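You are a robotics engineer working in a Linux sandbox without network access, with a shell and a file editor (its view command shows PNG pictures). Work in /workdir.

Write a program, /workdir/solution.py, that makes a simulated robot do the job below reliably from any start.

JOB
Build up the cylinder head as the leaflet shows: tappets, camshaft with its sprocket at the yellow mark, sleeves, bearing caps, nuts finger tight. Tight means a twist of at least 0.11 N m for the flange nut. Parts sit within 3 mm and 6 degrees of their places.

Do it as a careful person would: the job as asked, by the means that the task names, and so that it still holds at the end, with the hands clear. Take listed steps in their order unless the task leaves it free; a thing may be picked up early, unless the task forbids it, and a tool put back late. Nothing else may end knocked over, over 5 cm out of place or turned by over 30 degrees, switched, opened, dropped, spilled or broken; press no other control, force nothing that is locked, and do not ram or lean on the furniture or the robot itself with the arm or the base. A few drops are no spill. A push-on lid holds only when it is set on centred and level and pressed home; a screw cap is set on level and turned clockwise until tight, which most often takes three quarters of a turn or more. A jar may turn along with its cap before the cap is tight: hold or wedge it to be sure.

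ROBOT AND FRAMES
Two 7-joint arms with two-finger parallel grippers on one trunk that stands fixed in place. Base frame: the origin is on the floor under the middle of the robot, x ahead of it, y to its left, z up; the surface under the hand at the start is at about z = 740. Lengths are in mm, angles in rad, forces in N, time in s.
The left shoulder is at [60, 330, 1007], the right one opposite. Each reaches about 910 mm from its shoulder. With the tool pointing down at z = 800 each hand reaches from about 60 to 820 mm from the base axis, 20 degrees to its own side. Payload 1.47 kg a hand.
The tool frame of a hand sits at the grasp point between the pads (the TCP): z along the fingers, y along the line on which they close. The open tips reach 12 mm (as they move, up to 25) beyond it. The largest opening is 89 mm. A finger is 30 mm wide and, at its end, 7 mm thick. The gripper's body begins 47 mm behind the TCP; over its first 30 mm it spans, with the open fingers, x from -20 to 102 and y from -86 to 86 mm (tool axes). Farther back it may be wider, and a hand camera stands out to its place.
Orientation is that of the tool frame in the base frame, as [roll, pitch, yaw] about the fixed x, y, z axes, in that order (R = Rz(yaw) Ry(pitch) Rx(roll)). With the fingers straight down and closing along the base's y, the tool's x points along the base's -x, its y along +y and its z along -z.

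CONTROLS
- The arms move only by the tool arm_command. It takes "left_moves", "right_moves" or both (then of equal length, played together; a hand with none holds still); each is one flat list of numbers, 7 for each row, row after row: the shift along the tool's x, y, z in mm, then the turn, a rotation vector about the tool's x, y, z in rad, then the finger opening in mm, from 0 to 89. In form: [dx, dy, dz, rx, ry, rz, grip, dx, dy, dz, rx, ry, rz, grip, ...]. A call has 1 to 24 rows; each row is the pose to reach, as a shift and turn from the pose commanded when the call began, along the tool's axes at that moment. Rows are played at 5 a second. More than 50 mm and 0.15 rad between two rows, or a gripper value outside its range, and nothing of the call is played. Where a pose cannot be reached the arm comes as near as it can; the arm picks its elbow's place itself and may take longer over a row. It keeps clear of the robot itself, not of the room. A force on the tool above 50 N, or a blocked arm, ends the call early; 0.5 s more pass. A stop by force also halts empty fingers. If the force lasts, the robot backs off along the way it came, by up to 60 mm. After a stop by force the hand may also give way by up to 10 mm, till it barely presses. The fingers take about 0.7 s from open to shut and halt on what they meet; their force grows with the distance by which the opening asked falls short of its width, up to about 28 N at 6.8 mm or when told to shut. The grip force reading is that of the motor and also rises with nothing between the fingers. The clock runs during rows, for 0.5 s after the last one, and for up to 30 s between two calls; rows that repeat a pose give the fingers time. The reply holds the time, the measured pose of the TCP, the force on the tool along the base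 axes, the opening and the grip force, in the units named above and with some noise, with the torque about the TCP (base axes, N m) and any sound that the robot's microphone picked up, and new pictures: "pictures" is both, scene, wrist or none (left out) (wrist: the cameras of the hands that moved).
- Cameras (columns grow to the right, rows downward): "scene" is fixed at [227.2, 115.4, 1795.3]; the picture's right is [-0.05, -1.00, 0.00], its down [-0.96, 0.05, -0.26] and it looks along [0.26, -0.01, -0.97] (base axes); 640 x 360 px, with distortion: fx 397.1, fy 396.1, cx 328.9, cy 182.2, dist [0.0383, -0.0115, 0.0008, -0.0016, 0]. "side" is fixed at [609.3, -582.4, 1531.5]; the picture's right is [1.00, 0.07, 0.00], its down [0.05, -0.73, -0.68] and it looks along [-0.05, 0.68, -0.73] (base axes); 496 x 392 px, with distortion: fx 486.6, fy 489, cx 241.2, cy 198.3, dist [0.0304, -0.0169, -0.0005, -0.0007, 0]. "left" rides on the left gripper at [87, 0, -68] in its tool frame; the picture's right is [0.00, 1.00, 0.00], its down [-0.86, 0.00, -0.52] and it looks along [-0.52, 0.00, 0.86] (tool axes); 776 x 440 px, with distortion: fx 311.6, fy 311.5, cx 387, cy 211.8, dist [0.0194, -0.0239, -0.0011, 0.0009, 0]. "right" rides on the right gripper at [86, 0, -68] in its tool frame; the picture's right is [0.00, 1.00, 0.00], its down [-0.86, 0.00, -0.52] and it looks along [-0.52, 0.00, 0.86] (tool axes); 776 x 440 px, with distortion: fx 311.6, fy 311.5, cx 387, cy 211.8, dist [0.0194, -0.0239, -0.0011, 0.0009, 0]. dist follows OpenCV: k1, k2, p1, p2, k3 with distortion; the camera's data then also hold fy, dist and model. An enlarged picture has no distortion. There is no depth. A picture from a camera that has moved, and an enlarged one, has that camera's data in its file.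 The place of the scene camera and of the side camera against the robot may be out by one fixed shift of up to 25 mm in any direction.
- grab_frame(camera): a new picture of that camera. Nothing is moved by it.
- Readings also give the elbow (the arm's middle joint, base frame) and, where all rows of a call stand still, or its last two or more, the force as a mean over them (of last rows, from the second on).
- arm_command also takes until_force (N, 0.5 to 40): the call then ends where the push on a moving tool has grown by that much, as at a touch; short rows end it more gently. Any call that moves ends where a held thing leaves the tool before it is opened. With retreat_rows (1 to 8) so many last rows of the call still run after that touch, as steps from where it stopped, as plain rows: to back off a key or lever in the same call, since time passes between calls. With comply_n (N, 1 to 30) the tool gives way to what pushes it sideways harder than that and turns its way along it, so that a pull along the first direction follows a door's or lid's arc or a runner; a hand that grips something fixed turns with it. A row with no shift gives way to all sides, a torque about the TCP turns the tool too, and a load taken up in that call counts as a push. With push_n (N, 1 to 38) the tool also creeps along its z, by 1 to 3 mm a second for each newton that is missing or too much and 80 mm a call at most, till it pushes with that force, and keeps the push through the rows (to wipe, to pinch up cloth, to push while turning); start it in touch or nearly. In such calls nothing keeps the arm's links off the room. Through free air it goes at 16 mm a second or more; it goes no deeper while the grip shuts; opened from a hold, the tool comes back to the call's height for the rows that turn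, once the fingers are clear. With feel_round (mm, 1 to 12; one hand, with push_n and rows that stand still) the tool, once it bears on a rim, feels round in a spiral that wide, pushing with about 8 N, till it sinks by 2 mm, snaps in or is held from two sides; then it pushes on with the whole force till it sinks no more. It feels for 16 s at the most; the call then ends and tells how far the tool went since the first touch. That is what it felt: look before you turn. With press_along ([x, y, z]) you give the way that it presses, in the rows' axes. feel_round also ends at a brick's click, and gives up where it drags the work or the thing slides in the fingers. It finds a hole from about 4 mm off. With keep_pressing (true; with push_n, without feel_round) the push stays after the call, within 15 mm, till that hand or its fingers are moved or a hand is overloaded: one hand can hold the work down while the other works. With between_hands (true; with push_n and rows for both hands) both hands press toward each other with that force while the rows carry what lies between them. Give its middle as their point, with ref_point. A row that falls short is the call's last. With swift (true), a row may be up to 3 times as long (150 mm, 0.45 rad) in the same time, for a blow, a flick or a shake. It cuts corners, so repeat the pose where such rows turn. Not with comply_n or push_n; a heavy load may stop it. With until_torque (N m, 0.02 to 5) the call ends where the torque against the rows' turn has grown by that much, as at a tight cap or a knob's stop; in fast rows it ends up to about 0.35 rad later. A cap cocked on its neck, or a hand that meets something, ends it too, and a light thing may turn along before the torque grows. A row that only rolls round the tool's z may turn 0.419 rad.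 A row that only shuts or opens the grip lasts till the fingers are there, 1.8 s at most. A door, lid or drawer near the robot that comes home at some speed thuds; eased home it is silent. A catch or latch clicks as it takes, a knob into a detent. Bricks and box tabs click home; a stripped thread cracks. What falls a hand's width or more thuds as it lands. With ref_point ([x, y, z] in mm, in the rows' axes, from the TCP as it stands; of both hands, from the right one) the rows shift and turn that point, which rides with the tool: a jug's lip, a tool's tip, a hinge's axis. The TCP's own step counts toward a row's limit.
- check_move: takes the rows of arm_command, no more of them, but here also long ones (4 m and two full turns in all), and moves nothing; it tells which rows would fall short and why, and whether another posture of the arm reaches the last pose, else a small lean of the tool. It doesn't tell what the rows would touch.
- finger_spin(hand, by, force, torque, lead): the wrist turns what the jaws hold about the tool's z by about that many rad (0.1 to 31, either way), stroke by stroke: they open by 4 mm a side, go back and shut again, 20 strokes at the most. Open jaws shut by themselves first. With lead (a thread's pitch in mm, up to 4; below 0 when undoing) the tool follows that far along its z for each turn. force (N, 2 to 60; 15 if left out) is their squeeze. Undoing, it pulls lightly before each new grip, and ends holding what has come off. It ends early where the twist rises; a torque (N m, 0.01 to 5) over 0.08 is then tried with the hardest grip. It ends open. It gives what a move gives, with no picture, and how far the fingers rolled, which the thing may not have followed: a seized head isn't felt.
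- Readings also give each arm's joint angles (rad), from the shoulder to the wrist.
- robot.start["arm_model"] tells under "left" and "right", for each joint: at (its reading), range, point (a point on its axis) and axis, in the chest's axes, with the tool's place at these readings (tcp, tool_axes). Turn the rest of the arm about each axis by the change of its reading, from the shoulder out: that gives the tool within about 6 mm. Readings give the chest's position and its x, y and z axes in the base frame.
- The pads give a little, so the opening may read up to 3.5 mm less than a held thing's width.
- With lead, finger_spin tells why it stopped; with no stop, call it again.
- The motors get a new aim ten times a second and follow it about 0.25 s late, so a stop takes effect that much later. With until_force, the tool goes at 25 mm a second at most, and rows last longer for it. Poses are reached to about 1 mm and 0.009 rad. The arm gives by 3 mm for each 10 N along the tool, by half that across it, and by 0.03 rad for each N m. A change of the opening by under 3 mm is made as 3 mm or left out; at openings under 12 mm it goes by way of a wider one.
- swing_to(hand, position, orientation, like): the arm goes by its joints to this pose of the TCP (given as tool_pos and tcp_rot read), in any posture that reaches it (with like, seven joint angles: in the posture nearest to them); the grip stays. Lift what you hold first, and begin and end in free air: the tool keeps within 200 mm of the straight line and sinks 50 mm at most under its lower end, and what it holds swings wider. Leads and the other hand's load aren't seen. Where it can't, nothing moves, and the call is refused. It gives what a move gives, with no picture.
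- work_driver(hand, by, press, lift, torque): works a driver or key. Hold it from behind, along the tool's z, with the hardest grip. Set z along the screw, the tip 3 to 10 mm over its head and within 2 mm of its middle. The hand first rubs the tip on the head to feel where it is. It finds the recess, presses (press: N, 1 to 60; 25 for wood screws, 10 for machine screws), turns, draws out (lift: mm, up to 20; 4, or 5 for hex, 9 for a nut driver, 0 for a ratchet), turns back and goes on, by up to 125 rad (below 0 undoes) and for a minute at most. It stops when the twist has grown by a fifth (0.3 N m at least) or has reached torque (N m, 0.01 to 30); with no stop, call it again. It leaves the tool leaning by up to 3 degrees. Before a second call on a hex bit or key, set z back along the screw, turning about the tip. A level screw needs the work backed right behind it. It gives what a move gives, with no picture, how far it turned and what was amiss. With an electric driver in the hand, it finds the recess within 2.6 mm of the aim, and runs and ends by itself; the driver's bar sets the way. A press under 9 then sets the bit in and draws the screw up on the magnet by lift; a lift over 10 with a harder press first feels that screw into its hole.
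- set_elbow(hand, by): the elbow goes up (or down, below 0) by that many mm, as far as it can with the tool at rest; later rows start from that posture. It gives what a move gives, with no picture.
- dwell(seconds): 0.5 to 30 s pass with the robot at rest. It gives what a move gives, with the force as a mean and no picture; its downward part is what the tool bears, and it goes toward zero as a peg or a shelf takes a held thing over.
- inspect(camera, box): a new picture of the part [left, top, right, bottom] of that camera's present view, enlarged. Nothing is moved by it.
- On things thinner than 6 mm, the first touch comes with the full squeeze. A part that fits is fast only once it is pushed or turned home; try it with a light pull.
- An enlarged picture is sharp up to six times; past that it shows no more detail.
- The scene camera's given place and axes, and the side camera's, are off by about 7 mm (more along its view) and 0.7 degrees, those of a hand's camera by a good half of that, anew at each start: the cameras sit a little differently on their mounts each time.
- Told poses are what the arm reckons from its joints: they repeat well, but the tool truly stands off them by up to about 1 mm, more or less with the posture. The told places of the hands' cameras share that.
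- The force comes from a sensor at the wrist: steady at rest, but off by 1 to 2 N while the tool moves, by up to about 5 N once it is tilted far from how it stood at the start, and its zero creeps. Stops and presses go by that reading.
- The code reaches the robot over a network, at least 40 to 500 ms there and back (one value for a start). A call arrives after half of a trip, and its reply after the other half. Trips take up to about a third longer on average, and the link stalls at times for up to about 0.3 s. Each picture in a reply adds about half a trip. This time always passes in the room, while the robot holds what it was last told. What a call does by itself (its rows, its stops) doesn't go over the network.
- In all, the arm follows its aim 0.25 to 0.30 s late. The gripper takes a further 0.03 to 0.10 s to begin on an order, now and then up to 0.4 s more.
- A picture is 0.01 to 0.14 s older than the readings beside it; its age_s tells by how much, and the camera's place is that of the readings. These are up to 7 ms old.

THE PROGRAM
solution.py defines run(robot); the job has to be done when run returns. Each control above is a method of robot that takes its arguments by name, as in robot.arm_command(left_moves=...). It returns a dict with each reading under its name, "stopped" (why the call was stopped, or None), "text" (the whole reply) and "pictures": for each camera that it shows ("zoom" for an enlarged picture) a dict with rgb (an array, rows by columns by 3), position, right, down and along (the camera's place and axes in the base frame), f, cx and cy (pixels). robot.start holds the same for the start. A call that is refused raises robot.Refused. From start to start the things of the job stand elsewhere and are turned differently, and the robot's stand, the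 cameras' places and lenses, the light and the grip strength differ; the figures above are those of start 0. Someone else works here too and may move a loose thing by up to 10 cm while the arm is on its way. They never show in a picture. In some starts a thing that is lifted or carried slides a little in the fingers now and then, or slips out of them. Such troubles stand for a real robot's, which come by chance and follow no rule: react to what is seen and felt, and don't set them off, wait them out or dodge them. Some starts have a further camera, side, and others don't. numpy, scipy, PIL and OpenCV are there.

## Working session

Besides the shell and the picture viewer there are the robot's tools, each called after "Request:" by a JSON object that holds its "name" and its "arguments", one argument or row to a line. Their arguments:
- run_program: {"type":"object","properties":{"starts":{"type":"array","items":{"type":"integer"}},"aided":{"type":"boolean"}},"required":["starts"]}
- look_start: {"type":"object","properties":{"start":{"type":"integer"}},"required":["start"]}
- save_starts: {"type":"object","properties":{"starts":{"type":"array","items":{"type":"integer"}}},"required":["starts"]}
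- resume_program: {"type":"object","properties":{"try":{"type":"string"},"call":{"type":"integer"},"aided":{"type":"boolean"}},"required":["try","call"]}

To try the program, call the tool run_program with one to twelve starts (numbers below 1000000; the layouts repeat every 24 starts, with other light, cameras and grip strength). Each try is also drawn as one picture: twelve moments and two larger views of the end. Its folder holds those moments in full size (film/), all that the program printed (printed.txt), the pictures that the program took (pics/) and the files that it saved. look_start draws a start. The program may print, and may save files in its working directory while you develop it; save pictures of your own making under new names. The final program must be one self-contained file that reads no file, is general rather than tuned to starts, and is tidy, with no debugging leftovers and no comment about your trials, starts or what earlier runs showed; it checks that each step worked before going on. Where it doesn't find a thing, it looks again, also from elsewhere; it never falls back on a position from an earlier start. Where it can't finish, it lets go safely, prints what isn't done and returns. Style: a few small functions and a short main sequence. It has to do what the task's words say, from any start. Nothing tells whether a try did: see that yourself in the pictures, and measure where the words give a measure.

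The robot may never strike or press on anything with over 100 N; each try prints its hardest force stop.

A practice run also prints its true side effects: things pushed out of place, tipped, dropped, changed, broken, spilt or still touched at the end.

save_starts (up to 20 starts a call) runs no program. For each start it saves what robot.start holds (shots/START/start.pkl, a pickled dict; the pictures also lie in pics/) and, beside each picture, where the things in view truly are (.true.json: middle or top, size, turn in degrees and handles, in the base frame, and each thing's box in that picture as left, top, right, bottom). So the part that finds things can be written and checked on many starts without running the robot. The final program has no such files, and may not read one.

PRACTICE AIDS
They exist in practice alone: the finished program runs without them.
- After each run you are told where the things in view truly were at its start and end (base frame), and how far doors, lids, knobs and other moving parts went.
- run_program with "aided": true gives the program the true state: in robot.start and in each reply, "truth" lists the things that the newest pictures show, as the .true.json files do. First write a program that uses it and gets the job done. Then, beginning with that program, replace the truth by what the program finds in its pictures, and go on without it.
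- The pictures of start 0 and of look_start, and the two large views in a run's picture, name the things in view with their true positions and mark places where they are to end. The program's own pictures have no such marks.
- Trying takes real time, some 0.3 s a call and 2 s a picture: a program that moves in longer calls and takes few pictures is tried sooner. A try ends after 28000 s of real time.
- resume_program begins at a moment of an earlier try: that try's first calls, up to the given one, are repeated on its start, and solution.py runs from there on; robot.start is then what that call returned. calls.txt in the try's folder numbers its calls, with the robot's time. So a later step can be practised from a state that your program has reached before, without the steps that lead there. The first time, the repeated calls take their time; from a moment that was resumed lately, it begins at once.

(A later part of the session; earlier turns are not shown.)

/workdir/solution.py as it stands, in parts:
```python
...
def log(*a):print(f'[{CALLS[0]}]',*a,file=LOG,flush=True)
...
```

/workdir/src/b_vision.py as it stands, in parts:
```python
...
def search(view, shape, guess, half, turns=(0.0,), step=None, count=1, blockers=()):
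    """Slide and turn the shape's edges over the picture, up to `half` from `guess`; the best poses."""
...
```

View /workdir/w/m.png

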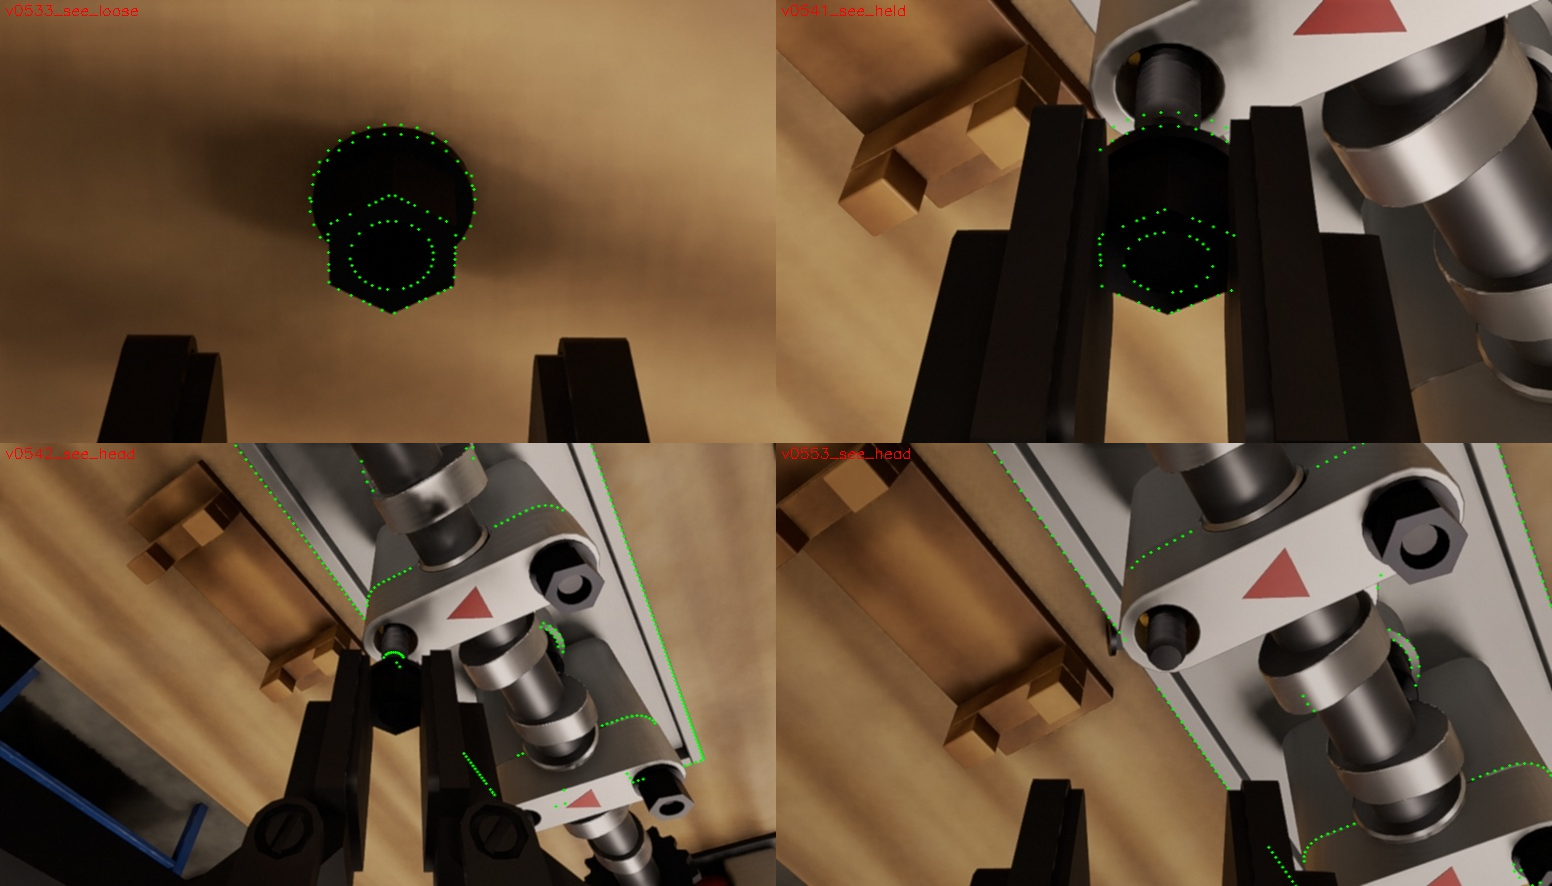

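```bash
cd /workdir && cat src/b_vision.py; python3 - <<'E'
import re,glob,collections
rows=collections.defaultdict(list)
for d in sorted(glob.glob('runs/03[0-9]_start*/log.txt')):
    L=[l for l in open(d)]
    S=[(re.match(r'\[(\d+)\]',l)[1],l) for l in L if 'fit see_held' in l]
    for i in range(0,len(S)-2,3):
        name=re.search(r'see_held (.*) d \[',S[i][1])[1]
        sc=[float(S[i+k][1].split()[-1]) for k in range(3)]
        dd=[[float(v) for v in re.search(r'd \[([^\]]*)\]',S[i+k][1])[1].split()] for k in range(3)]
        rows[name].append((sc[0],sc[2],d.split('/')[1],S[i][0],[round(a+b,1) for a,b in zip(dd[1],dd[2])][:5]))
for n,r in rows.items():
    print(n,len(r),sorted(x[0] for x in r)[:25])
    for x in r:
        if x[1]>x[0]+0.06 or x[0]<0.42:print('    ',x)
for d in sorted(glob.glob('runs/03[0-9]_start*/log.txt')):
    print(d.split('/')[1],[(l.split()[2],l.split()[-1].strip(']')) for l in open(d) if '] pull' in l])
E
```

```text
# ---------------------------------------------------------------- vision

class View:
    """One picture of a hand camera. `told` is the camera's pose as reported, `pose` as corrected."""

    def __init__(self, picture, correction):
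        self.rgb = cv2.GaussianBlur(picture["rgb"].astype(np.float32), (0, 0), 0.8)
        self.told = frame(*picture["position"])
        self.told[:3, :3] = Rotation.from_matrix(np.c_[picture["right"], picture["down"], picture["along"]]).as_matrix()
        self.pose = self.told @ correction
        self.eye = self.pose[:3, 3]
        self.focal = np.array([picture["f"], picture.get("fy", picture["f"])])
        self.centre = np.array([picture["cx"], picture["cy"]])
        self.size = np.array(self.rgb.shape[1::-1])
        self.lens = np.zeros(5) if picture.get("dist") is None else picture["dist"]
        self.fingers = []

    def project(self, points, pose=None):
        local = apply(inv(self.pose if pose is None else pose), points)
        x, y = np.clip(local[:, :2] / np.maximum(local[:, 2:], 1.0), -1.5, 1.5).T
        k1, k2, p1, p2, k3 = self.lens
        r2 = x * x + y * y
        bulge = 1 + r2 * (k1 + r2 * (k2 + r2 * k3))
        bent = np.c_[x * bulge + 2 * p1 * x * y + p2 * (r2 + 2 * x * x), y * bulge + 2 * p2 * x * y + p1 * (r2 + 2 * y * y)]
        return bent * self.focal + self.centre

    def inside(self, pixels, margin=4):
        return ((pixels > margin) & (pixels < self.size - 1 - margin)).all(-1)

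    def pixel_size(self, point):
        return apply(inv(self.pose), point)[2] / self.focal[0]

    def colours(self, pixels):
        return np.stack([map_coordinates(self.rgb[..., c], [pixels[..., 1], pixels[..., 0]], order=1, mode="nearest")
                         for c in range(3)], -1)

    def from_above(self, centre, half, step):
        """The level square about `centre` as if seen from straight above (columns x, rows y)."""
        ticks = np.arange(-int(half / step), int(half / step) + 1) * step
        x, y = np.meshgrid(ticks, ticks)
        pixels = self.project(centre + np.c_[x.ravel(), y.ravel(), np.zeros(x.size)]).reshape(*x.shape, 2)
        blur = step / self.pixel_size(centre) / 2
        rgb = cv2.GaussianBlur(self.rgb, (0, 0), blur) if blur > 0.7 else self.rgb
        return cv2.remap(rgb, pixels.astype(np.float32), None, cv2.INTER_LINEAR), self.inside(pixels), ticks


def edge_field(rgb):
    """Edge directions as doubled-angle vectors, of length near 1 at a clear edge in brightness and colour."""
    total = 0
    for layer, contrast in (rgb.mean(2), 6.0), (rgb[..., 0] - rgb[..., 2], 6.0):
        dx, dy = (cv2.Sobel(layer, cv2.CV_32F, *order) / 8 for order in ((1, 0), (0, 1)))
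        total = total + np.array([dx * dx - dy * dy, 2 * dx * dy]) / (dx * dx + dy * dy + contrast ** 2) / 2
    return total


def search(view, shape, guess, half, turns=(0.0,), step=None, count=1, blockers=()):
    """Slide and turn the shape's edges over the picture, up to `half` from `guess`; the best poses."""
    centre = np.r_[shape.middle(guess)[:2], apply(guess, [[0, 0, 0], [0, 0, shape.face]])[:, 2].max()]
    radius = norm(shape.edges[:, :3] - [0, 0, shape.face], axis=1).max() * 1.2
    step = max(step or radius / 120, view.pixel_size(centre))
    rgb, valid, ticks = view.from_above(centre, half + radius, step)
    edges = edge_field(rgb) * cv2.erode(valid.astype(np.uint8), None)
    reach = int(radius / step)
    best, best_turn = np.full(valid.shape, -1.0), np.zeros(valid.shape)
    for turn in turns:
        points, directions = shape.visible(spun(guess, turn, centre), view.eye, blockers)
        start, end = (view.eye + (p - view.eye) * (centre[2] - view.eye[2]) / (p[:, 2:] - view.eye[2])
                      for p in (points, points + directions / 10))
        angle = 2 * np.arctan2(*(end - start)[:, 1::-1].T)
        cells = np.clip(np.round((start - centre)[:, :2] / step).astype(int) + reach, 0, 2 * reach)
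        score = np.zeros(valid.shape)
        for layer, weights in zip(edges, (-np.cos(angle), -np.sin(angle))):
            kernel = np.zeros((2 * reach + 1,) * 2, np.float32)
            np.add.at(kernel, (cells[:, 1], cells[:, 0]), weights / max(len(points), 1))
            score += cv2.filter2D(layer.astype(np.float32), -1, kernel, borderType=cv2.BORDER_CONSTANT)
        best_turn[score > best] = turn
        best = np.maximum(best, score)
    best[~valid | (np.maximum(*np.meshgrid(abs(ticks), abs(ticks))) > half)] = -1
    rows, columns = np.nonzero((best == maximum_filter(best, max(3, int(10 / step)))) & (best > 0.1))
    order = np.argsort(-best[rows, columns])[:count]
    return [frame(ticks[c], ticks[r]) @ spun(guess, best_turn[r, c], centre) for r, c in zip(rows[order], columns[order])]


def edge_offsets(view, pixels, normals, span):
    """How far along its normal the clearest near edge lies from each pixel; nan where there is none."""
    steps = np.arange(-span - 1, span + 1.01, 0.5)
    line = pixels[:, None] + normals[:, None] * steps[:, None]
    along = normals[:, None, ::-1] * [1, -1]
    profile = np.mean([view.colours(line + k * along) for k in (-1.5, 0, 1.5)], 0)
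    slope = norm(profile[:, 2:] - profile[:, :-2], axis=2)
    before, here, after = slope[:, :-2], slope[:, 1:-1], slope[:, 2:]
    peaks = (here >= before) & (here > after) & (here > np.minimum(4.0, 1.8 + 0.05 * profile[:, 2:-2].mean(2)))
    merit = peaks * here / (here + 12.0) * np.exp(-(steps[2:-2] / span) ** 2)
    pick = np.arange(len(pixels)), merit.argmax(1)
    exact = (before[pick] - after[pick]) / np.minimum(before[pick] - 2 * here[pick] + after[pick], -1e-6) / 4
    return np.where(peaks[pick], steps[2:-2][pick[1]] + exact, np.nan)


FREE = np.array([5, 5, 5, 0.1, 0.1, 0.1])   # how far a fit may shift (mm) and turn (rad) a shape


def refine(view, shape, guess, slack, span=1.5, blockers=(), axes=None):
    """Fit the shape's edges to the picture, with `slack` along and about `axes` (its own if left out).

    Gives the pose and the share of the edges that were found."""
    axes = guess if axes is None else axes
    twist, pixel = np.zeros(6), view.pixel_size(guess[:3, 3])
    points, directions = shape.visible(guess, view.eye, view.fingers + list(blockers))
    shown = view.inside(view.project(points)) & (norm(np.cross(directions, unit(points - view.eye)), axis=1) > 0.3)
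    points, directions = points[shown], directions[shown]
    if len(points) < 20:
        return guess, 0.0
    along = unit(view.project(points + directions / 10) - view.project(points))
    normals, local = along[:, ::-1] * [-1, 1], apply(inv(axes), points)

    def pixels_at(twist):
        return view.project(apply(axes @ from_twist(twist * slack), local))

    for width in np.geomspace(max(span / pixel, 2.5), 2.0, 5):
        pixels = pixels_at(twist)
        offsets = edge_offsets(view, pixels, normals, width)
        found = np.isfinite(offsets)
        jacobian = np.stack([((pixels_at(twist + d) - pixels) * normals).sum(1) / 0.01 for d in np.eye(6) * 0.01], 1)[found]
        change = np.zeros(6)
        for _ in range(5):
            weights = 0.2 / (1 + ((offsets[found] - jacobian @ change) / (width / 3)) ** 2)
            change = np.linalg.solve(jacobian.T * weights @ jacobian + np.eye(6), jacobian.T * weights @ offsets[found] - twist)
        twist += change
    offsets = edge_offsets(view, pixels_at(twist), normals, 3.0 + 0.3 / pixel)
    return axes @ from_twist(twist * slack) @ inv(axes) @ guess, float(np.mean(np.abs(offsets) < 0.7 + 0.15 / pixel))

small tappet 72 [0.39, 0.42, 0.44, 0.47, 0.49, 0.52, 0.6, 0.6, 0.6, 0.62, 0.62, 0.63, 0.63, 0.64, 0.65, 0.66, 0.67, 0.67, 0.68, 0.69, 0.7, 0.7, 0.71, 0.71, 0.72]
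     (0.6, 0.86, '033_start37', '63', [0.7, -0.2, -1.1, 0.1, -0.7])
     (0.49, 0.78, '033_start37', '137', [0.4, -0.2, 1.9, 0.1, -0.8])
     (0.62, 0.86, '033_start39', '64', [1.0, 1.1, -0.9, 0.2, -0.6])
     (0.73, 0.88, '033_start39', '102', [-0.2, 0.4, 0.9, 0.0, 1.1])
     (0.73, 0.8, '033_start40', '119', [-0.7, -0.0, 0.7, 0.1, 1.2])
     (0.42, 0.85, '033_start44', '78', [0.3, 1.8, -0.4, 0.2, 1.2])
     (0.44, 0.84, '033_start44', '124', [-1.2, 2.2, 0.5, 0.0, 0.7])
     (0.63, 0.76, '037_start24', '65', [-1.6, 0.8, 1.3, -0.0, 0.5])
     (0.67, 0.83, '037_start24', '105', [1.0, -0.5, -0.8, -0.0, -0.6])
     (0.67, 0.75, '037_start25', '136', [-0.5, -0.4, 1.0, 0.3, 0.5])
     (0.74, 0.85, '037_start26', '65', [0.5, 1.4, -0.5, -0.0, 1.4])
     (0.73, 0.82, '037_start26', '122', [0.2, 0.8, -0.9, 0.2, 1.3])
     (0.72, 0.79, '037_start27', '71', [-0.4, 1.4, 0.6, 0.1, 1.4])
     (0.52, 0.73, '037_start27', '143', [-0.6, -0.5, 0.9, 0.1, 1.4])
     (0.71, 0.81, '037_start28', '158', [-1.0, 0.5, 0.7, 0.0, 0.7])
     (0.79, 0.87, '037_start30', '62', [-0.4, 0.8, 0.5, 0.1, 1.2])
     (0.66, 0.79, '037_start31', '71', [-0.9, 0.7, 0.2, 0.2, 1.0])
     (0.65, 0.75, '037_start32', '67', [-1.8, 0.3, 0.9, -0.0, 0.8])
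     (0.6, 0.81, '037_start32', '104', [-1.8, 0.6, 1.7, 0.0, 0.3])
     (0.77, 0.88, '037_start32', '142', [-0.9, 0.8, 0.9, -0.1, 1.0])
     (0.63, 0.78, '037_start34', '80', [-0.4, 0.0, -1.4, 0.1, 1.4])
     (0.47, 0.66, '037_start34', '118', [1.0, 0.7, -2.8, -0.0, -0.7])
     (0.6, 0.81, '037_start35', '65', [0.4, 0.6, -1.3, 0.2, -0.7])
     (0.64, 0.92, '037_start68', '74', [-0.4, 1.6, 1.2, 0.1, 1.1])
     (0.62, 0.78, '037_start68', '112', [-0.4, 0.6, 1.0, 0.0, 1.2])
     (0.39, 0.82, '037_start68', '149', [-0.2, 1.8, 0.5, 0.1, 1.3])
large tappet 74 [0.47, 0.49, 0.59, 0.59, 0.6, 0.62, 0.62, 0.62, 0.64, 0.64, 0.65, 0.66, 0.67, 0.67, 0.68, 0.69, 0.69, 0.7, 0.71, 0.72, 0.72, 0.74, 0.75, 0.75, 0.75]
     (0.62, 0.84, '030_start12', '84', [0.2, 0.3, 0.8, -0.0, 0.9])
     (0.49, 0.88, '030_start16', '87', [-1.6, -0.1, 3.2, 0.1, 1.3])
     (0.69, 0.86, '030_start16', '145', [1.1, 0.1, -1.7, -0.2, -1.4])
     (0.68, 0.79, '030_start16', '201', [0.4, 0.4, -0.4, -0.0, -0.9])
     (0.76, 0.97, '030_start21', '81', [-1.1, 0.0, 1.1, -0.0, -1.0])
     (0.65, 0.83, '030_start21', '119', [0.6, 0.7, -1.1, 0.1, -0.5])
     (0.64, 0.94, '030_start22', '90', [-1.4, 1.4, 0.9, 0.0, -0.9])
     (0.47, 0.77, '030_start22', '163', [2.6, 1.1, -3.2, 0.1, -0.3])
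     (0.72, 0.82, '033_start33', '82', [0.6, 0.5, -0.5, -0.1, 1.1])
     (0.66, 0.86, '033_start33', '198', [1.2, 1.9, -0.3, -0.1, -0.3])
     (0.6, 0.84, '033_start37', '156', [0.7, 0.4, -1.3, -0.1, -0.5])
     (0.8, 0.91, '033_start39', '84', [-1.0, 0.8, -0.1, 0.2, 1.3])
     (0.81, 0.9, '033_start39', '152', [-0.9, 0.2, -0.0, 0.2, 1.6])
     (0.8, 0.89, '033_start40', '175', [-0.7, 0.0, 0.2, -0.1, 0.6])
     (0.79, 0.93, '033_start41', '86', [0.3, 0.4, -0.6, 0.1, 1.0])
     (0.67, 0.85, '033_start41', '124', [-0.2, 0.7, -0.9, 0.1, 0.7])
     (0.72, 0.89, '033_start43', '88', [-0.6, 0.9, -0.4, 0.1, 0.9])
     (0.75, 0.85, '033_start43', '165', [-0.0, 0.6, -0.7, 0.2, -0.8])
     (0.85, 0.92, '033_start47', '93', [-0.7, 0.4, 0.3, -0.2, 1.0])
     (0.83, 0.92, '033_start47', '130', [-0.1, -0.5, -0.5, -0.1, 1.1])
     (0.71, 0.84, '037_start24', '165', [0.6, -0.0, -0.7, -0.1, -0.7])
     (0.64, 0.85, '037_start25', '80', [-0.9, 0.6, 0.7, 0.1, 1.2])
     (0.59, 0.93, '037_start25', '118', [-1.1, 0.2, 1.2, 0.1, 1.0])
     (0.62, 0.74, '037_start26', '102', [0.6, 1.2, -0.8, 0.2, -0.5])
     (0.69, 0.87, '037_start26', '179', [0.6, 1.5, -1.2, 0.1, -0.6])
     (0.83, 0.9, '037_start27', '161', [-0.5, -0.2, 0.1, -0.0, 1.4])
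     (0.62, 0.93, '037_start29', '124', [-0.8, 1.4, -0.4, -0.1, 1.3])
     (0.75, 0.87, '037_start29', '164', [0.4, 0.1, -0.8, 0.1, -0.8])
     (0.79, 0.86, '037_start30', '80', [-0.9, 0.1, 0.6, 0.0, 1.4])
     (0.74, 0.87, '037_start32', '86', [-1.5, 0.1, 0.6, -0.1, 0.6])
     (0.7, 0.84, '037_start32', '160', [-1.0, 1.1, 0.7, -0.2, -1.0])
     (0.59, 0.79, '037_start34', '177', [1.3, 1.2, -2.0, -0.1, -0.7])
     (0.67, 0.79, '037_start35', '86', [-0.8, -1.1, -0.6, 0.1, 0.7])
     (0.75, 0.85, '037_start68', '131', [-0.1, 0.9, 0.6, 0.1, 0.7])
     (0.81, 0.88, '037_start68', '166', [-0.0, -0.1, 0.5, -0.0, 1.4])
camshaft 23 [0.46, 0.48, 0.54, 0.54, 0.55, 0.57, 0.57, 0.57, 0.57, 0.58, 0.6, 0.6, 0.6, 0.61, 0.61, 0.61, 0.62, 0.62, 0.62, 0.62, 0.63, 0.64, 0.65]
     (0.48, 0.56, '033_start33', '236', [-0.0, 0.2, -1.0, 0.0, 0.3])
     (0.46, 0.62, '037_start34', '195', [-0.1, 0.3, -1.5, -0.0, -0.0])
sleeve 46 [0.28, 0.64, 0.67, 0.67, 0.69, 0.7, 0.7, 0.71, 0.72, 0.72, 0.73, 0.74, 0.74, 0.75, 0.76, 0.76, 0.77, 0.78, 0.78, 0.78, 0.78, 0.78, 0.79, 0.8, 0.8]
     (0.76, 0.88, '033_start39', '257', [0.4, 0.6, -0.3, 0.1, 0.3])
     (0.72, 0.8, '033_start47', '242', [0.3, -0.4, 0.0, 0.0, 0.2])
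     (0.28, 0.78, '037_start26', '228', [0.7, 2.1, -1.0, 0.1, 0.3])
     (0.64, 0.75, '037_start34', '227', [0.5, 0.7, -1.7, 0.1, 0.3])
     (0.73, 0.82, '037_start34', '261', [0.7, 0.1, 0.1, -0.1, 0.0])
     (0.72, 0.89, '037_start68', '220', [0.1, 1.2, 0.9, 0.0, 0.4])
bearing cap 46 [0.68, 0.7, 0.71, 0.71, 0.72, 0.73, 0.73, 0.73, 0.74, 0.74, 0.74, 0.75, 0.75, 0.75, 0.75, 0.75, 0.76, 0.76, 0.76, 0.76, 0.76, 0.76, 0.77, 0.77, 0.78]
     (0.75, 0.89, '030_start16', '390', [1.1, -0.3, -1.5, 0.1, 0.6])
     (0.68, 0.79, '030_start21', '307', [2.1, -0.3, -1.6, 0.1, 0.2])
     (0.73, 0.83, '030_start22', '358', [0.6, 1.4, -1.5, -0.1, 0.2])
     (0.76, 0.87, '030_start22', '379', [0.5, 0.8, -0.8, -0.0, 0.8])
     (0.75, 0.85, '033_start33', '352', [1.8, -0.3, -1.1, -0.0, 0.1])
     (0.73, 0.86, '033_start39', '328', [1.4, 0.0, -1.3, 0.1, 0.5])
     (0.75, 0.86, '033_start40', '391', [0.8, 0.7, -0.6, 0.0, 0.2])
     (0.7, 0.87, '033_start41', '300', [0.9, 0.3, -2.0, 0.0, 0.2])
     (0.72, 0.88, '033_start43', '329', [0.8, 1.2, -1.3, -0.0, 0.6])
     (0.78, 0.89, '033_start43', '349', [0.8, 0.0, -1.5, 0.1, 0.9])
     (0.79, 0.87, '033_start47', '315', [0.6, -0.2, -0.7, 0.0, 0.6])
     (0.78, 0.87, '033_start47', '333', [0.7, -0.6, -1.0, 0.0, 0.9])
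     (0.79, 0.91, '036_start37', '326', [0.4, -0.8, -0.5, -0.0, 0.7])
     (0.74, 0.88, '037_start26', '337', [1.3, 0.7, -1.3, 0.1, -0.3])
     (0.79, 0.86, '037_start27', '340', [1.6, 0.2, -0.8, 0.1, 0.3])
     (0.76, 0.83, '037_start28', '297', [0.8, 1.1, -0.6, 0.0, 0.3])
     (0.71, 0.89, '037_start29', '326', [0.8, 0.7, -0.8, 0.0, 0.7])
     (0.76, 0.91, '037_start34', '297', [0.7, -0.3, -1.1, 0.0, 0.5])
     (0.76, 0.85, '037_start34', '315', [0.6, 0.2, -0.5, -0.0, 0.3])
     (0.71, 0.79, '037_start35', '333', [0.6, 0.7, -1.7, 0.2, -0.0])
     (0.78, 0.86, '037_start68', '291', [1.0, 0.4, -0.6, 0.1, 0.6])
nut 77 [0.31, 0.4, 0.44, 0.47, 0.47, 0.49, 0.49, 0.49, 0.49, 0.51, 0.51, 0.51, 0.53, 0.53, 0.54, 0.54, 0.55, 0.55, 0.56, 0.6, 0.6, 0.61, 0.61, 0.63, 0.63]
     (0.77, 0.88, '033_start39', '578', [-0.1, 0.6, 0.9, 0.0, -1.7])
     (0.61, 0.7, '033_start47', '455', [-0.3, -0.2, 0.6, -0.0, -1.2])
     (0.73, 0.89, '037_start24', '424', [-0.3, 0.0, 1.2, -0.0, -1.3])
     (0.78, 0.86, '037_start24', '524', [-0.1, -0.5, -0.1, -0.0, -1.3])
     (0.71, 0.86, '037_start25', '329', [-0.6, -0.0, 1.4, -0.0, -0.8])
     (0.78, 0.85, '037_start25', '428', [-0.4, -0.1, 0.9, 0.0, -1.1])
     (0.6, 0.73, '037_start25', '624', [-0.4, -0.1, 1.3, -0.0, -1.1])
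     (0.4, 0.57, '037_start26', '655', [-0.1, 1.0, 0.0, 0.0, -0.7])
     (0.51, 0.69, '037_start27', '359', [-0.7, -0.2, 1.1, 0.0, -1.2])
     (0.51, 0.61, '037_start27', '559', [-0.9, 0.3, 1.4, -0.0, -0.5])
     (0.47, 0.74, '037_start32', '336', [-1.0, -0.5, 1.3, -0.0, -1.5])
     (0.6, 0.67, '037_start32', '441', [-2.1, -0.1, 1.1, -0.0, -0.9])
     (0.31, 0.44, '037_start32', '541', [4.3, 0.3, -3.8, 0.0, 3.4])
     (0.56, 0.65, '037_start34', '432', [0.3, -0.0, -1.3, -0.0, -1.1])
     (0.49, 0.63, '037_start68', '331', [-0.2, -0.5, 1.2, 0.0, -0.8])
     (0.49, 0.69, '037_start68', '623', [-0.6, 1.2, 1.8, -0.0, -0.6])
030_start12 [('6.9', '0.51'), ('4.5', '0.41'), ('5.2', '0.51'), ('4.8', '0.41')]
030_start16 [('5.7', '0.51'), ('10.2', '0.31')]
030_start21 [('7.2', '0.81'), ('5.0', '0.61'), ('6.3', '0.51'), ('9.5', '0.61')]
030_start22 [('4.9', '0.71'), ('6.699999999999999', '0.71'), ('8.2', '0.81'), ('5.6', '0.31')]
031_start0 []
031_start13 []
031_start14 []
031_start20 []
032_start1 []
032_start3 []
032_start4 []
032_start6 []
033_start33 [('9.200000000000001', '0.41'), ('4.1000000000000005', '0.51'), ('5.2', '0.51')]
033_start37 []
033_start39 [('7.1', '0.51'), ('6.3999999999999995', '0.21'), ('7.1000000000000005', '0.51'), ('7.4', '-0.09')]
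033_start40 []
033_start41 [('6.3', '0.51'), ('6.3', '0.21'), ('7.9', '0.31'), ('6.4', '0.51')]
033_start43 [('8.2', '0.61'), ('9.200000000000001', '0.51'), ('7.1', '0.41'), ('6.8', '0.41')]
033_start44 []
033_start47 [('4.800000000000001', '0.21'), ('8.0', '0.51'), ('6.0', '0.41'), ('6.8999999999999995', '0.81')]
035_start37 []
036_start37 [('7.4', '0.71')]
037_start24 [('5.5', '0.31'), ('5.1', '0.21'), ('8.6', '0.61'), ('10.5', '0.61')]
037_start25 [('10.4', '0.41'), ('6.0', '0.61'), ('4.699999999999999', '0.41'), ('6.3', '0.51')]
037_start26 [('5.699999999999999', '0.61'), ('6.2', '0.21'), ('5.9', '0.71'), ('11.0', '0.21')]
037_start27 [('3.9', '0.51'), ('5.8999999999999995', '0.31'), ('6.7', '0.41'), ('6.3', '0.31')]
037_start28 [('5.7', '0.41'), ('5.8', '0.51'), ('7.800000000000001', '0.31'), ('9.8', '0.41')]
037_start29 [('8.299999999999999', '0.41'), ('6.1', '0.41'), ('7.800000000000001', '0.51'), ('10.2', '0.71')]
037_start30 []
037_start31 [('8.8', '0.51'), ('10.7', '0.41'), ('6.8', '0.51'), ('8.4', '0.51')]
037_start32 [('5.9', '0.51'), ('8.7', '0.41'), ('2.9', '3.81')]
037_start34 [('5.6', '0.71'), ('5.9', '0.41'), ('5.800000000000001', '0.41'), ('9.6', '0.21')]
037_start35 [('7.4', '0.61'), ('6.0', '0.61'), ('8.4', '0.41'), ('10.0', '0.81')]
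037_start68 [('12.5', '0.51'), ('8.4', '0.51'), ('8.4', '0.41'), ('11.9', '0.11')]
```

```bash
cd /workdir && cat src/d_parts.py; python3 - <<'E'
import re,glob,collections
for kind in 'see_seated','see_loose','see_head':
  rows=collections.defaultdict(dict)
  for d in sorted(glob.glob('runs/03[037]_start*/log.txt')):
    for l in open(d):
        if 'fit '+kind in l:
            n=re.match(r'\[(\d+)\]',l)[1];name=re.search(kind+r' (.*) d \[',l)[1];k=(d.split('/')[1][2:].replace('_start','s'),n)
            rows[name][k]=max(rows[name].get(k,0),float(l.split()[-1]))
  for n,r in rows.items():print(kind,n,len(r),[(v,*k) for k,v in sorted(r.items(),key=lambda x:x[1]) if not(k[0]=='7s32' and int(k[1])>550)][:6])
E
```

```text
# ---------------------------------------------------------------- finding the loose parts

SMALL_PARTS = [SMALL_TAPPET, LARGE_TAPPET, SLEEVE, CAP, NUT]
TILTS = [frame(pitch=tilt) for tilt in np.radians(range(-150, 181, 30))] + [frame(roll=-1.83), frame(roll=1.83)]   # how a fallen part may lie
LOOKOUTS = [(-140, -230), (-240, 0), (0, -70), (140, -230), (240, 0)]   # in the head's frame
FARTHER_LOOKOUTS = [(300, -160), (100, 120), (0, -300), (-300, -160), (-100, 120)]
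CAMSHAFT_REST = [block(-75, 75, -28, 28, -34, -26)] + [block(x - 8, x + 8, -28, 28, -34, 0) for x in TOWERS]


class Cell:
    """The two hands and all that is known about the bench. Mounted parts are in the head's frame."""

    def __init__(self, robot):
        self.hands = [Hand(robot, side) for side in ("left", "right")]
        self.at_work, self.head, self.loose, self.mounted, self.rest = None, None, [], [], []
        self.found, self.views = [], {}   # the parts as first seen on the bench, and a picture from each lookout

    def note(self, part):
        self.loose.append(part)
        self.found.append(part)

    def misses(self, shape):
        return sum(part.shape is shape for part in self.loose + self.mounted) < sum(seat.shape is shape for seat in SEATS)

    def built(self, head):
        return [solid for part in self.mounted for solid in part.shape.placed(head @ part.pose)]

    def solids(self):
        return HEAD.placed(self.head) + self.built(self.head) + self.rest + [solid for part in self.loose for solid in part.solids]

    def without(self, part):
        cell = copy(self)
        cell.loose = [other for other in self.loose if other is not part]
        return cell

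    def clear_for(self, hand):
        for other in self.hands:
            if other is not hand:
                other.park()
        self.at_work = hand
        return hand


def unlike_wood(rgb, valid):
    """Which cells show bare wood, and which differ clearly from the wood around them."""
    warmth = np.log((rgb[..., 0] + 5) / (rgb[..., 2] + 5))
    warm = valid & (warmth > 0.2)
    usual = np.median(warmth[warm])
    wood = (valid & (abs(warmth - usual) < 0.55 * usual) & (rgb[..., 0] > 0.5 * np.median(rgb[warm, 0]))).astype(np.float32)
    ground = cv2.GaussianBlur(rgb * wood[..., None], (0, 0), 10) / (cv2.GaussianBlur(wood, (0, 0), 10)[..., None] + 1e-6)
    ratio = np.log((rgb + 10) / (ground + 10))
    return wood > 0, valid & ((abs(ratio).max(2) > 0.5) | (abs(ratio[..., 0] - ratio[..., 2]) > 0.55 * usual))


def islands(odd, wood):
    """The boxes of the small odd patches that have mostly wood around them."""
    patches, _ = label(cv2.morphologyEx(odd.astype(np.uint8), cv2.MORPH_CLOSE, None))
    for number, box in enumerate(find_objects(patches), 1):
        patch = (patches == number).astype(np.uint8)
        if patch.sum() > 20 and all(0 < side.start and side.stop < min(len(odd), side.start + 80) for side in box):
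            shore = cv2.dilate(patch, None, iterations=7) > cv2.dilate(patch, None, iterations=2)
            if wood[shore].mean() > 0.62:
                yield box


def is_brass(view, shape, pose):
    top = apply(pose, np.vstack([ring(5.2, shape.face - depth)[:, :3] for depth in (0, 5)]))
    red, _, blue = view.colours(view.project(top)).T + 5
    return np.median(red / blue) > 1.7


def locate(view, shape, guess, play, turns=(0.0,), count=1, blockers=()):
    """Fits of a part that rests near `guess`, as (pose, score), the best first."""
    poses = search(view, shape, guess, play, turns, count=count, blockers=view.fingers) + [guess] * (count == 1)
    poses += [pose @ frame(yaw=np.pi) for pose in poses if shape is CAP]
    slack = np.array([5, 5, 0, 0, 0, 0 if len(shape.turns) == 1 and abs(guess[2, 2]) > 0.9 else 0.2])
    fits = [refine(view, shape, pose, slack, blockers=blockers, axes=frame(*shape.middle(pose))) for pose in poses]
    return sorted(fits, key=lambda fit: -fit[1])


def identify(hand, cell, point, size, likeness=0.5):
    """Enlarge a spot on the bench and note the parts that stand there."""
    view, fits = hand.look(point, 2 * size + 70), []
    for shape in (shape for shape in SMALL_PARTS if shape is not CAP or size > 50):
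        for pose, score in locate(view, shape, frame(*point[:2], BENCH), size / 2 + 8, shape.turns, 2):
            if score > likeness and is_brass(view, shape, pose) == (shape is SLEEVE):
                fits.append((score ** 2 * len(shape.visible(pose, view.eye)[0]), Part(shape, pose)))
    for _, part in sorted(fits, key=lambda fit: -fit[0]):
        if distance_to(cell.solids())(part.middle[None])[0] > 5:
            cell.note(part)


class Overhead:
    """A picture redrawn as a map of the bench around a point, with the cells that show wood and those that do not."""

    def __init__(self, view, around, half):
        self.view, self.half, self.centre = view, half, np.r_[around[:2], BENCH + 10]
        self.rgb, self.valid, self.ticks = view.from_above(self.centre, half, 1.5)
        self.valid &= ~self.covered(view.fingers, 4)
        self.wood, self.odd = unlike_wood(self.rgb, self.valid)

    def covered(self, solids, margin=0):
        """Which cells the solids hide."""
        eye, mask = self.view.eye, np.zeros(self.rgb.shape[:2], np.uint8)
        for solid in solids:
            rays = solid.skin(1000) - eye
            points = eye + rays * (self.centre[2] - eye[2]) / np.minimum(rays[:, 2:], -5)
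            cells = np.round(((points - self.centre)[:, :2] - self.ticks[0]) / 1.5).astype(np.int32)
            cv2.fillConvexPoly(mask, cv2.convexHull(cells), 1)
        return cv2.dilate(mask, np.ones((1 + 2 * int(margin / 1.5),) * 2, np.uint8)) > 0

    def shows_gone(self, part):
        place = self.covered(part.solids)
        return (place.sum() > 50 and norm(part.middle - self.centre) < self.half - 40
                and self.valid[place].mean() > 0.9 and self.odd[place].mean() < 0.1)

    def differs_from(self, earlier):
        """Which cells have another brightness or colour than in an earlier picture from the same place."""
        rgb, valid, _ = earlier.from_above(self.centre, self.half, 1.5)
        new, old = (np.log(image + 20) @ np.float32([[0.3, 1.5], [0.4, 0], [0.3, -1.5]]) for image in (self.rgb, rgb))
        old += np.median((new - old)[self.wood & valid], axis=0)
        return valid & (np.maximum(new - cv2.dilate(old, None), cv2.erode(old, None) - new).max(2) > 0.25)


def take_stock(hand, cell, overhead):
    """Forget the parts that have gone from this map, and add those that stand alone on the bare bench."""
    cell.loose = [part for part in cell.loose if not overhead.shows_gone(part)]
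    known, ticks = overhead.covered(cell.solids(), 6), overhead.ticks
    for rows, columns in islands(overhead.odd & ~known, overhead.wood & ~known):
        size = max(np.ptp(ticks[rows]), np.ptp(ticks[columns]))
        identify(hand, cell, overhead.centre + [ticks[columns].mean(), ticks[rows].mean(), 0], size)


def find_camshaft(hand, cell, view):
    guess = frame(*view.eye[:2], BENCH + 34, heading(cell.head))
    for pose in search(view, CAMSHAFT, guess, 220, CAMSHAFT.turns, 2.0, 2, view.fingers):
        near = hand.look(pose[:3, 3], 380)
        for pose, score in locate(near, CAMSHAFT, pose, 25, np.radians([-2, -1, 0, 1, 2])):
            if score > 0.4:
                cell.note(Part(CAMSHAFT, pose))
                cell.rest = [solid.moved(pose) for solid in CAMSHAFT_REST]
                return


def find_by_outline(hand, cell, view, shape):
    """Look closely where the part's outline best suits the picture and nothing is known to stand."""
    room = distance_to(cell.solids() + view.fingers)
    poses = search(view, shape, frame(*view.eye[:2], BENCH), 220, shape.turns, 1.0, 25, view.fingers)
    points = [point for point in map(shape.middle, poses) if room(np.linspace(point, view.eye, 40)[:-6]).min() > 3]
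    for point in points[:2]:
        if cell.misses(shape):
            identify(hand, cell, point, 60 if shape is CAP else 30, 0.65)


def vantage(cell, eyes, best_lean):
    """The hand, made ready, and its poses that bring the camera nearest to these points, looking down."""
    options = []
    for hand, yaw, lean in itertools.product(cell.hands, (0, -0.6, 0.6, -1.2, 1.2), (0.3, 0.54)):
        poses = [hand.camera_over(np.array(eye), 0, yaw, lean) for eye in eyes]
        off = norm([(pose @ hand.mount)[:3, 3] - eye for pose, eye in zip(poses, eyes)])
        options.append((off + 20 * abs(yaw) + 60 * abs(lean - best_lean) + 10 * abs(hand.bearing(poses[0])), hand, poses))
    _, hand, poses = min(options, key=lambda option: option[0])
    cell.clear_for(hand).grip = 15.0
    return hand, poses


def look_down(cell, lookout):
    hand, poses = vantage(cell, [apply(cell.head, [*lookout, 340])], 0.54)
    hand.travel(poses[0])
    view = hand.look()
    return hand, Overhead(view, view.eye, 300)


def comb(cell, shape):
    """Go from lookout to lookout for as long as such a part is missing."""
    for lookout in LOOKOUTS + FARTHER_LOOKOUTS:
        if cell.misses(shape):
            hand, overhead = look_down(cell, lookout)
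            if shape is CAMSHAFT:
                find_camshaft(hand, cell, overhead.view)
            else:
                find_by_outline(hand, cell, overhead.view, shape)


def survey(cell):
    """Note the parts that stand on the bench, and keep the pictures to compare with."""
    for lookout in LOOKOUTS:
        hand, overhead = look_down(cell, lookout)
        cell.views[lookout] = overhead.view
        if cell.misses(CAMSHAFT):
            find_camshaft(hand, cell, overhead.view)
        take_stock(hand, cell, overhead)
    for shape in [CAMSHAFT] + SMALL_PARTS:
        comb(cell, shape)


# ---------------------------------------------------------------- finding a part that has fallen or been moved

def new_spots(cell, overhead, earlier, shape):
    """The points where something of about this size has appeared, the clearest first."""
    changed = overhead.differs_from(earlier) | overhead.covered([part.solids[0] for part in cell.found if part.shape is shape])
    new = changed & overhead.odd & ~overhead.covered(cell.built(cell.head) + [s for part in cell.loose for s in part.solids], 2)
    share = cv2.GaussianBlur(new.astype(np.float32), (0, 0), shape.face / 4)
    rows, columns = np.nonzero((share == maximum_filter(share, 25)) & (share > 0.35))
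    solid, eye = distance_to(cell.solids()), overhead.view.eye
    for k in np.argsort(-share[rows, columns])[:4]:
        ray = np.linspace(eye, overhead.centre + [overhead.ticks[columns[k]], overhead.ticks[rows[k]], 0], 120)
        hits = np.flatnonzero(solid(ray) < 0)
        yield ray[hits[0] - 4 if len(hits) else -1]


def changes(cell, shape):
    """Such points as seen from one lookout after another."""
    for lookout in LOOKOUTS:
        _, overhead = look_down(cell, lookout)
        cell.loose = [part for part in cell.loose if not overhead.shows_gone(part)]
        yield from new_spots(cell, overhead, cell.views[lookout], shape)


def fit_in_both(views, shape, pose, around):
    """Move a pose from the first picture along its line of sight until it suits the second too and rests on something.

    Gives the pose and its score."""
    sight, room = unit(shape.middle(pose) - views[0].eye), distance_to(around)

    def fit(view, start, slack, span):
        axes = frame(*shape.middle(start), np.arctan2(sight[1], sight[0]), np.arccos(sight[2]))
        found, score = refine(view, shape, start, np.array(slack), span, around, axes)
        return found, score - 0.015 * max(0, abs(room(apply(found, shape.edges[:, :3])).min()) - 2)

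    pose, _ = max((fit(views[1], frame(*sight * by) @ pose, [0.5, 0.5, 4, 0.1, 0.1, 0.03], 2.0) for by in range(-30, 31, 5)),
                  key=lambda result: result[1])
    first = fit(views[0], pose, [2, 2, 0.1, 0.1, 0.1, 0.1], 1.5)
    second = fit(views[1], first[0], [0.5, 0.5, 3, 0.02, 0.02, 0.01], 1.0)
    sunk = BENCH - apply(second[0], shape.edges[:, :3])[:, 2].min()
    return frame(*sight / sight[2] * sunk * (abs(sunk) < 5)) @ second[0], (first[1] + second[1]) / 2


def examine(cell, shape, point):
    """See a spot from two sides; the best fit of the part there, however it may lie, as (pose, score)."""
    views, fits = [], []
    around = within(80, point, cell.solids())
    hand, poses = vantage(cell, [[*(point + side * cell.head[:3, 0])[:2], BENCH + 320] for side in (-55, 55)], 0.3)
    for pose in poses:
        hand.travel(pose)
        views.append(hand.look(point, 140))
    for tilt, pair in itertools.product(TILTS, (views, views[::-1])):
        turns = shape.turns if abs(tilt[2, 2]) > 0.9 else ALL_ROUND[:18]
        for pose, score in locate(pair[0], shape, frame(*point - shape.middle(tilt)) @ tilt, 22, turns, 2, around):
            pose, score = fit_in_both(pair, shape, pose, around) if score > 0.33 else (pose, score)
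            DEBUG("    ident", shape.name, shape.middle(pose).round(), pose[:3, 2].round(1), "%.2f" % score) if score > 0.45 else 0
            if score > 0.5 and distance_to(around)(shape.middle(pose)[None])[0] > 2:
                fits.append((pose, score))
    return max(fits, key=lambda fit: (fit[1] - 0.4) * sum(len(shape.visible(fit[0], view.eye, around)[0]) for view in views),
               default=(None, 0.0))


def search_for(cell, shape, hints=()):
    """If such a part is missing, look at the hinted points, then wherever something has changed, then all over the bench."""
    pose, score = None, 0.0
    for point in itertools.chain(hints, changes(cell, shape)) if cell.misses(shape) and shape in SMALL_PARTS else ():
        pose, score = max((pose, score), examine(cell, shape, point), key=lambda fit: fit[1])
        if score > 0.68:
            break
    else:
        comb(cell, shape)
    if score and cell.misses(shape):
        cell.loose.append(Part(shape, pose @ frame(z=shape.face, pitch=np.pi) if shape is SLEEVE and pose[2, 2] < 0 else pose))
see_seated small tappet 73 [(0.64, '0s12', '110'), (0.67, '7s34', '126'), (0.68, '0s16', '189'), (0.74, '0s21', '157'), (0.74, '7s35', '73'), (0.75, '3s33', '187')]
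see_seated large tappet 72 [(0.68, '7s24', '92'), (0.68, '7s35', '150'), (0.75, '7s28', '145'), (0.75, '7s35', '94'), (0.78, '7s25', '86'), (0.79, '3s33', '168')]
see_seated camshaft 23 [(0.51, '0s22', '254'), (0.52, '3s41', '207'), (0.52, '7s29', '211'), (0.54, '3s33', '242'), (0.54, '7s28', '200'), (0.54, '7s30', '199')]
see_seated sleeve 54 [(0.76, '7s27', '296'), (0.79, '7s27', '311'), (0.8, '7s29', '294'), (0.8, '7s34', '249'), (0.81, '7s25', '244'), (0.81, '7s26', '255')]
see_seated bearing cap 48 [(0, '0s12', '362'), (0.31, '0s12', '364'), (0.33, '0s12', '368'), (0.52, '3s37', '357'), (0.54, '3s37', '379'), (0.74, '7s68', '319')]
see_seated nut 88 [(0, '0s16', '654'), (0.33, '0s16', '662'), (0.34, '0s16', '658'), (0.52, '0s22', '803'), (0.59, '0s21', '665'), (0.6, '0s12', '795')]
see_loose small tappet 71 [(0.56, '0s16', '156'), (0.58, '0s21', '92'), (0.6, '3s37', '93'), (0.6, '7s34', '72'), (0.61, '3s33', '57'), (0.61, '7s34', '111')]
see_loose large tappet 78 [(0.58, '7s26', '173'), (0.59, '3s40', '169'), (0.6, '7s26', '95'), (0.64, '7s34', '170'), (0.67, '7s30', '110'), (0.68, '7s29', '158')]
see_loose nut 109 [(0.31, '0s16', '723'), (0.34, '0s16', '688'), (0.36, '0s16', '705'), (0.37, '0s16', '546'), (0.4, '0s16', '213'), (0.41, '0s16', '246')]
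see_loose camshaft 23 [(0.51, '3s33', '230'), (0.51, '7s35', '193'), (0.54, '7s24', '178'), (0.55, '7s32', '171'), (0.57, '3s40', '228'), (0.57, '7s26', '191')]
see_loose sleeve 45 [(0.89, '7s31', '239'), (0.93, '7s26', '275'), (0.93, '7s32', '208'), (0.94, '7s27', '227'), (0.95, '0s22', '310'), (0.95, '3s39', '284')]
see_loose bearing cap 49 [(0.7, '0s21', '301'), (0.71, '7s29', '299'), (0.72, '0s21', '320'), (0.72, '7s29', '318'), (0.73, '3s43', '323'), (0.74, '0s16', '384')]
see_head head 752 [(0.48, '7s27', '659'), (0.58, '7s34', '433'), (0.62, '0s22', '589'), (0.62, '3s40', '236'), (0.62, '3s43', '565'), (0.62, '7s26', '198')]
```

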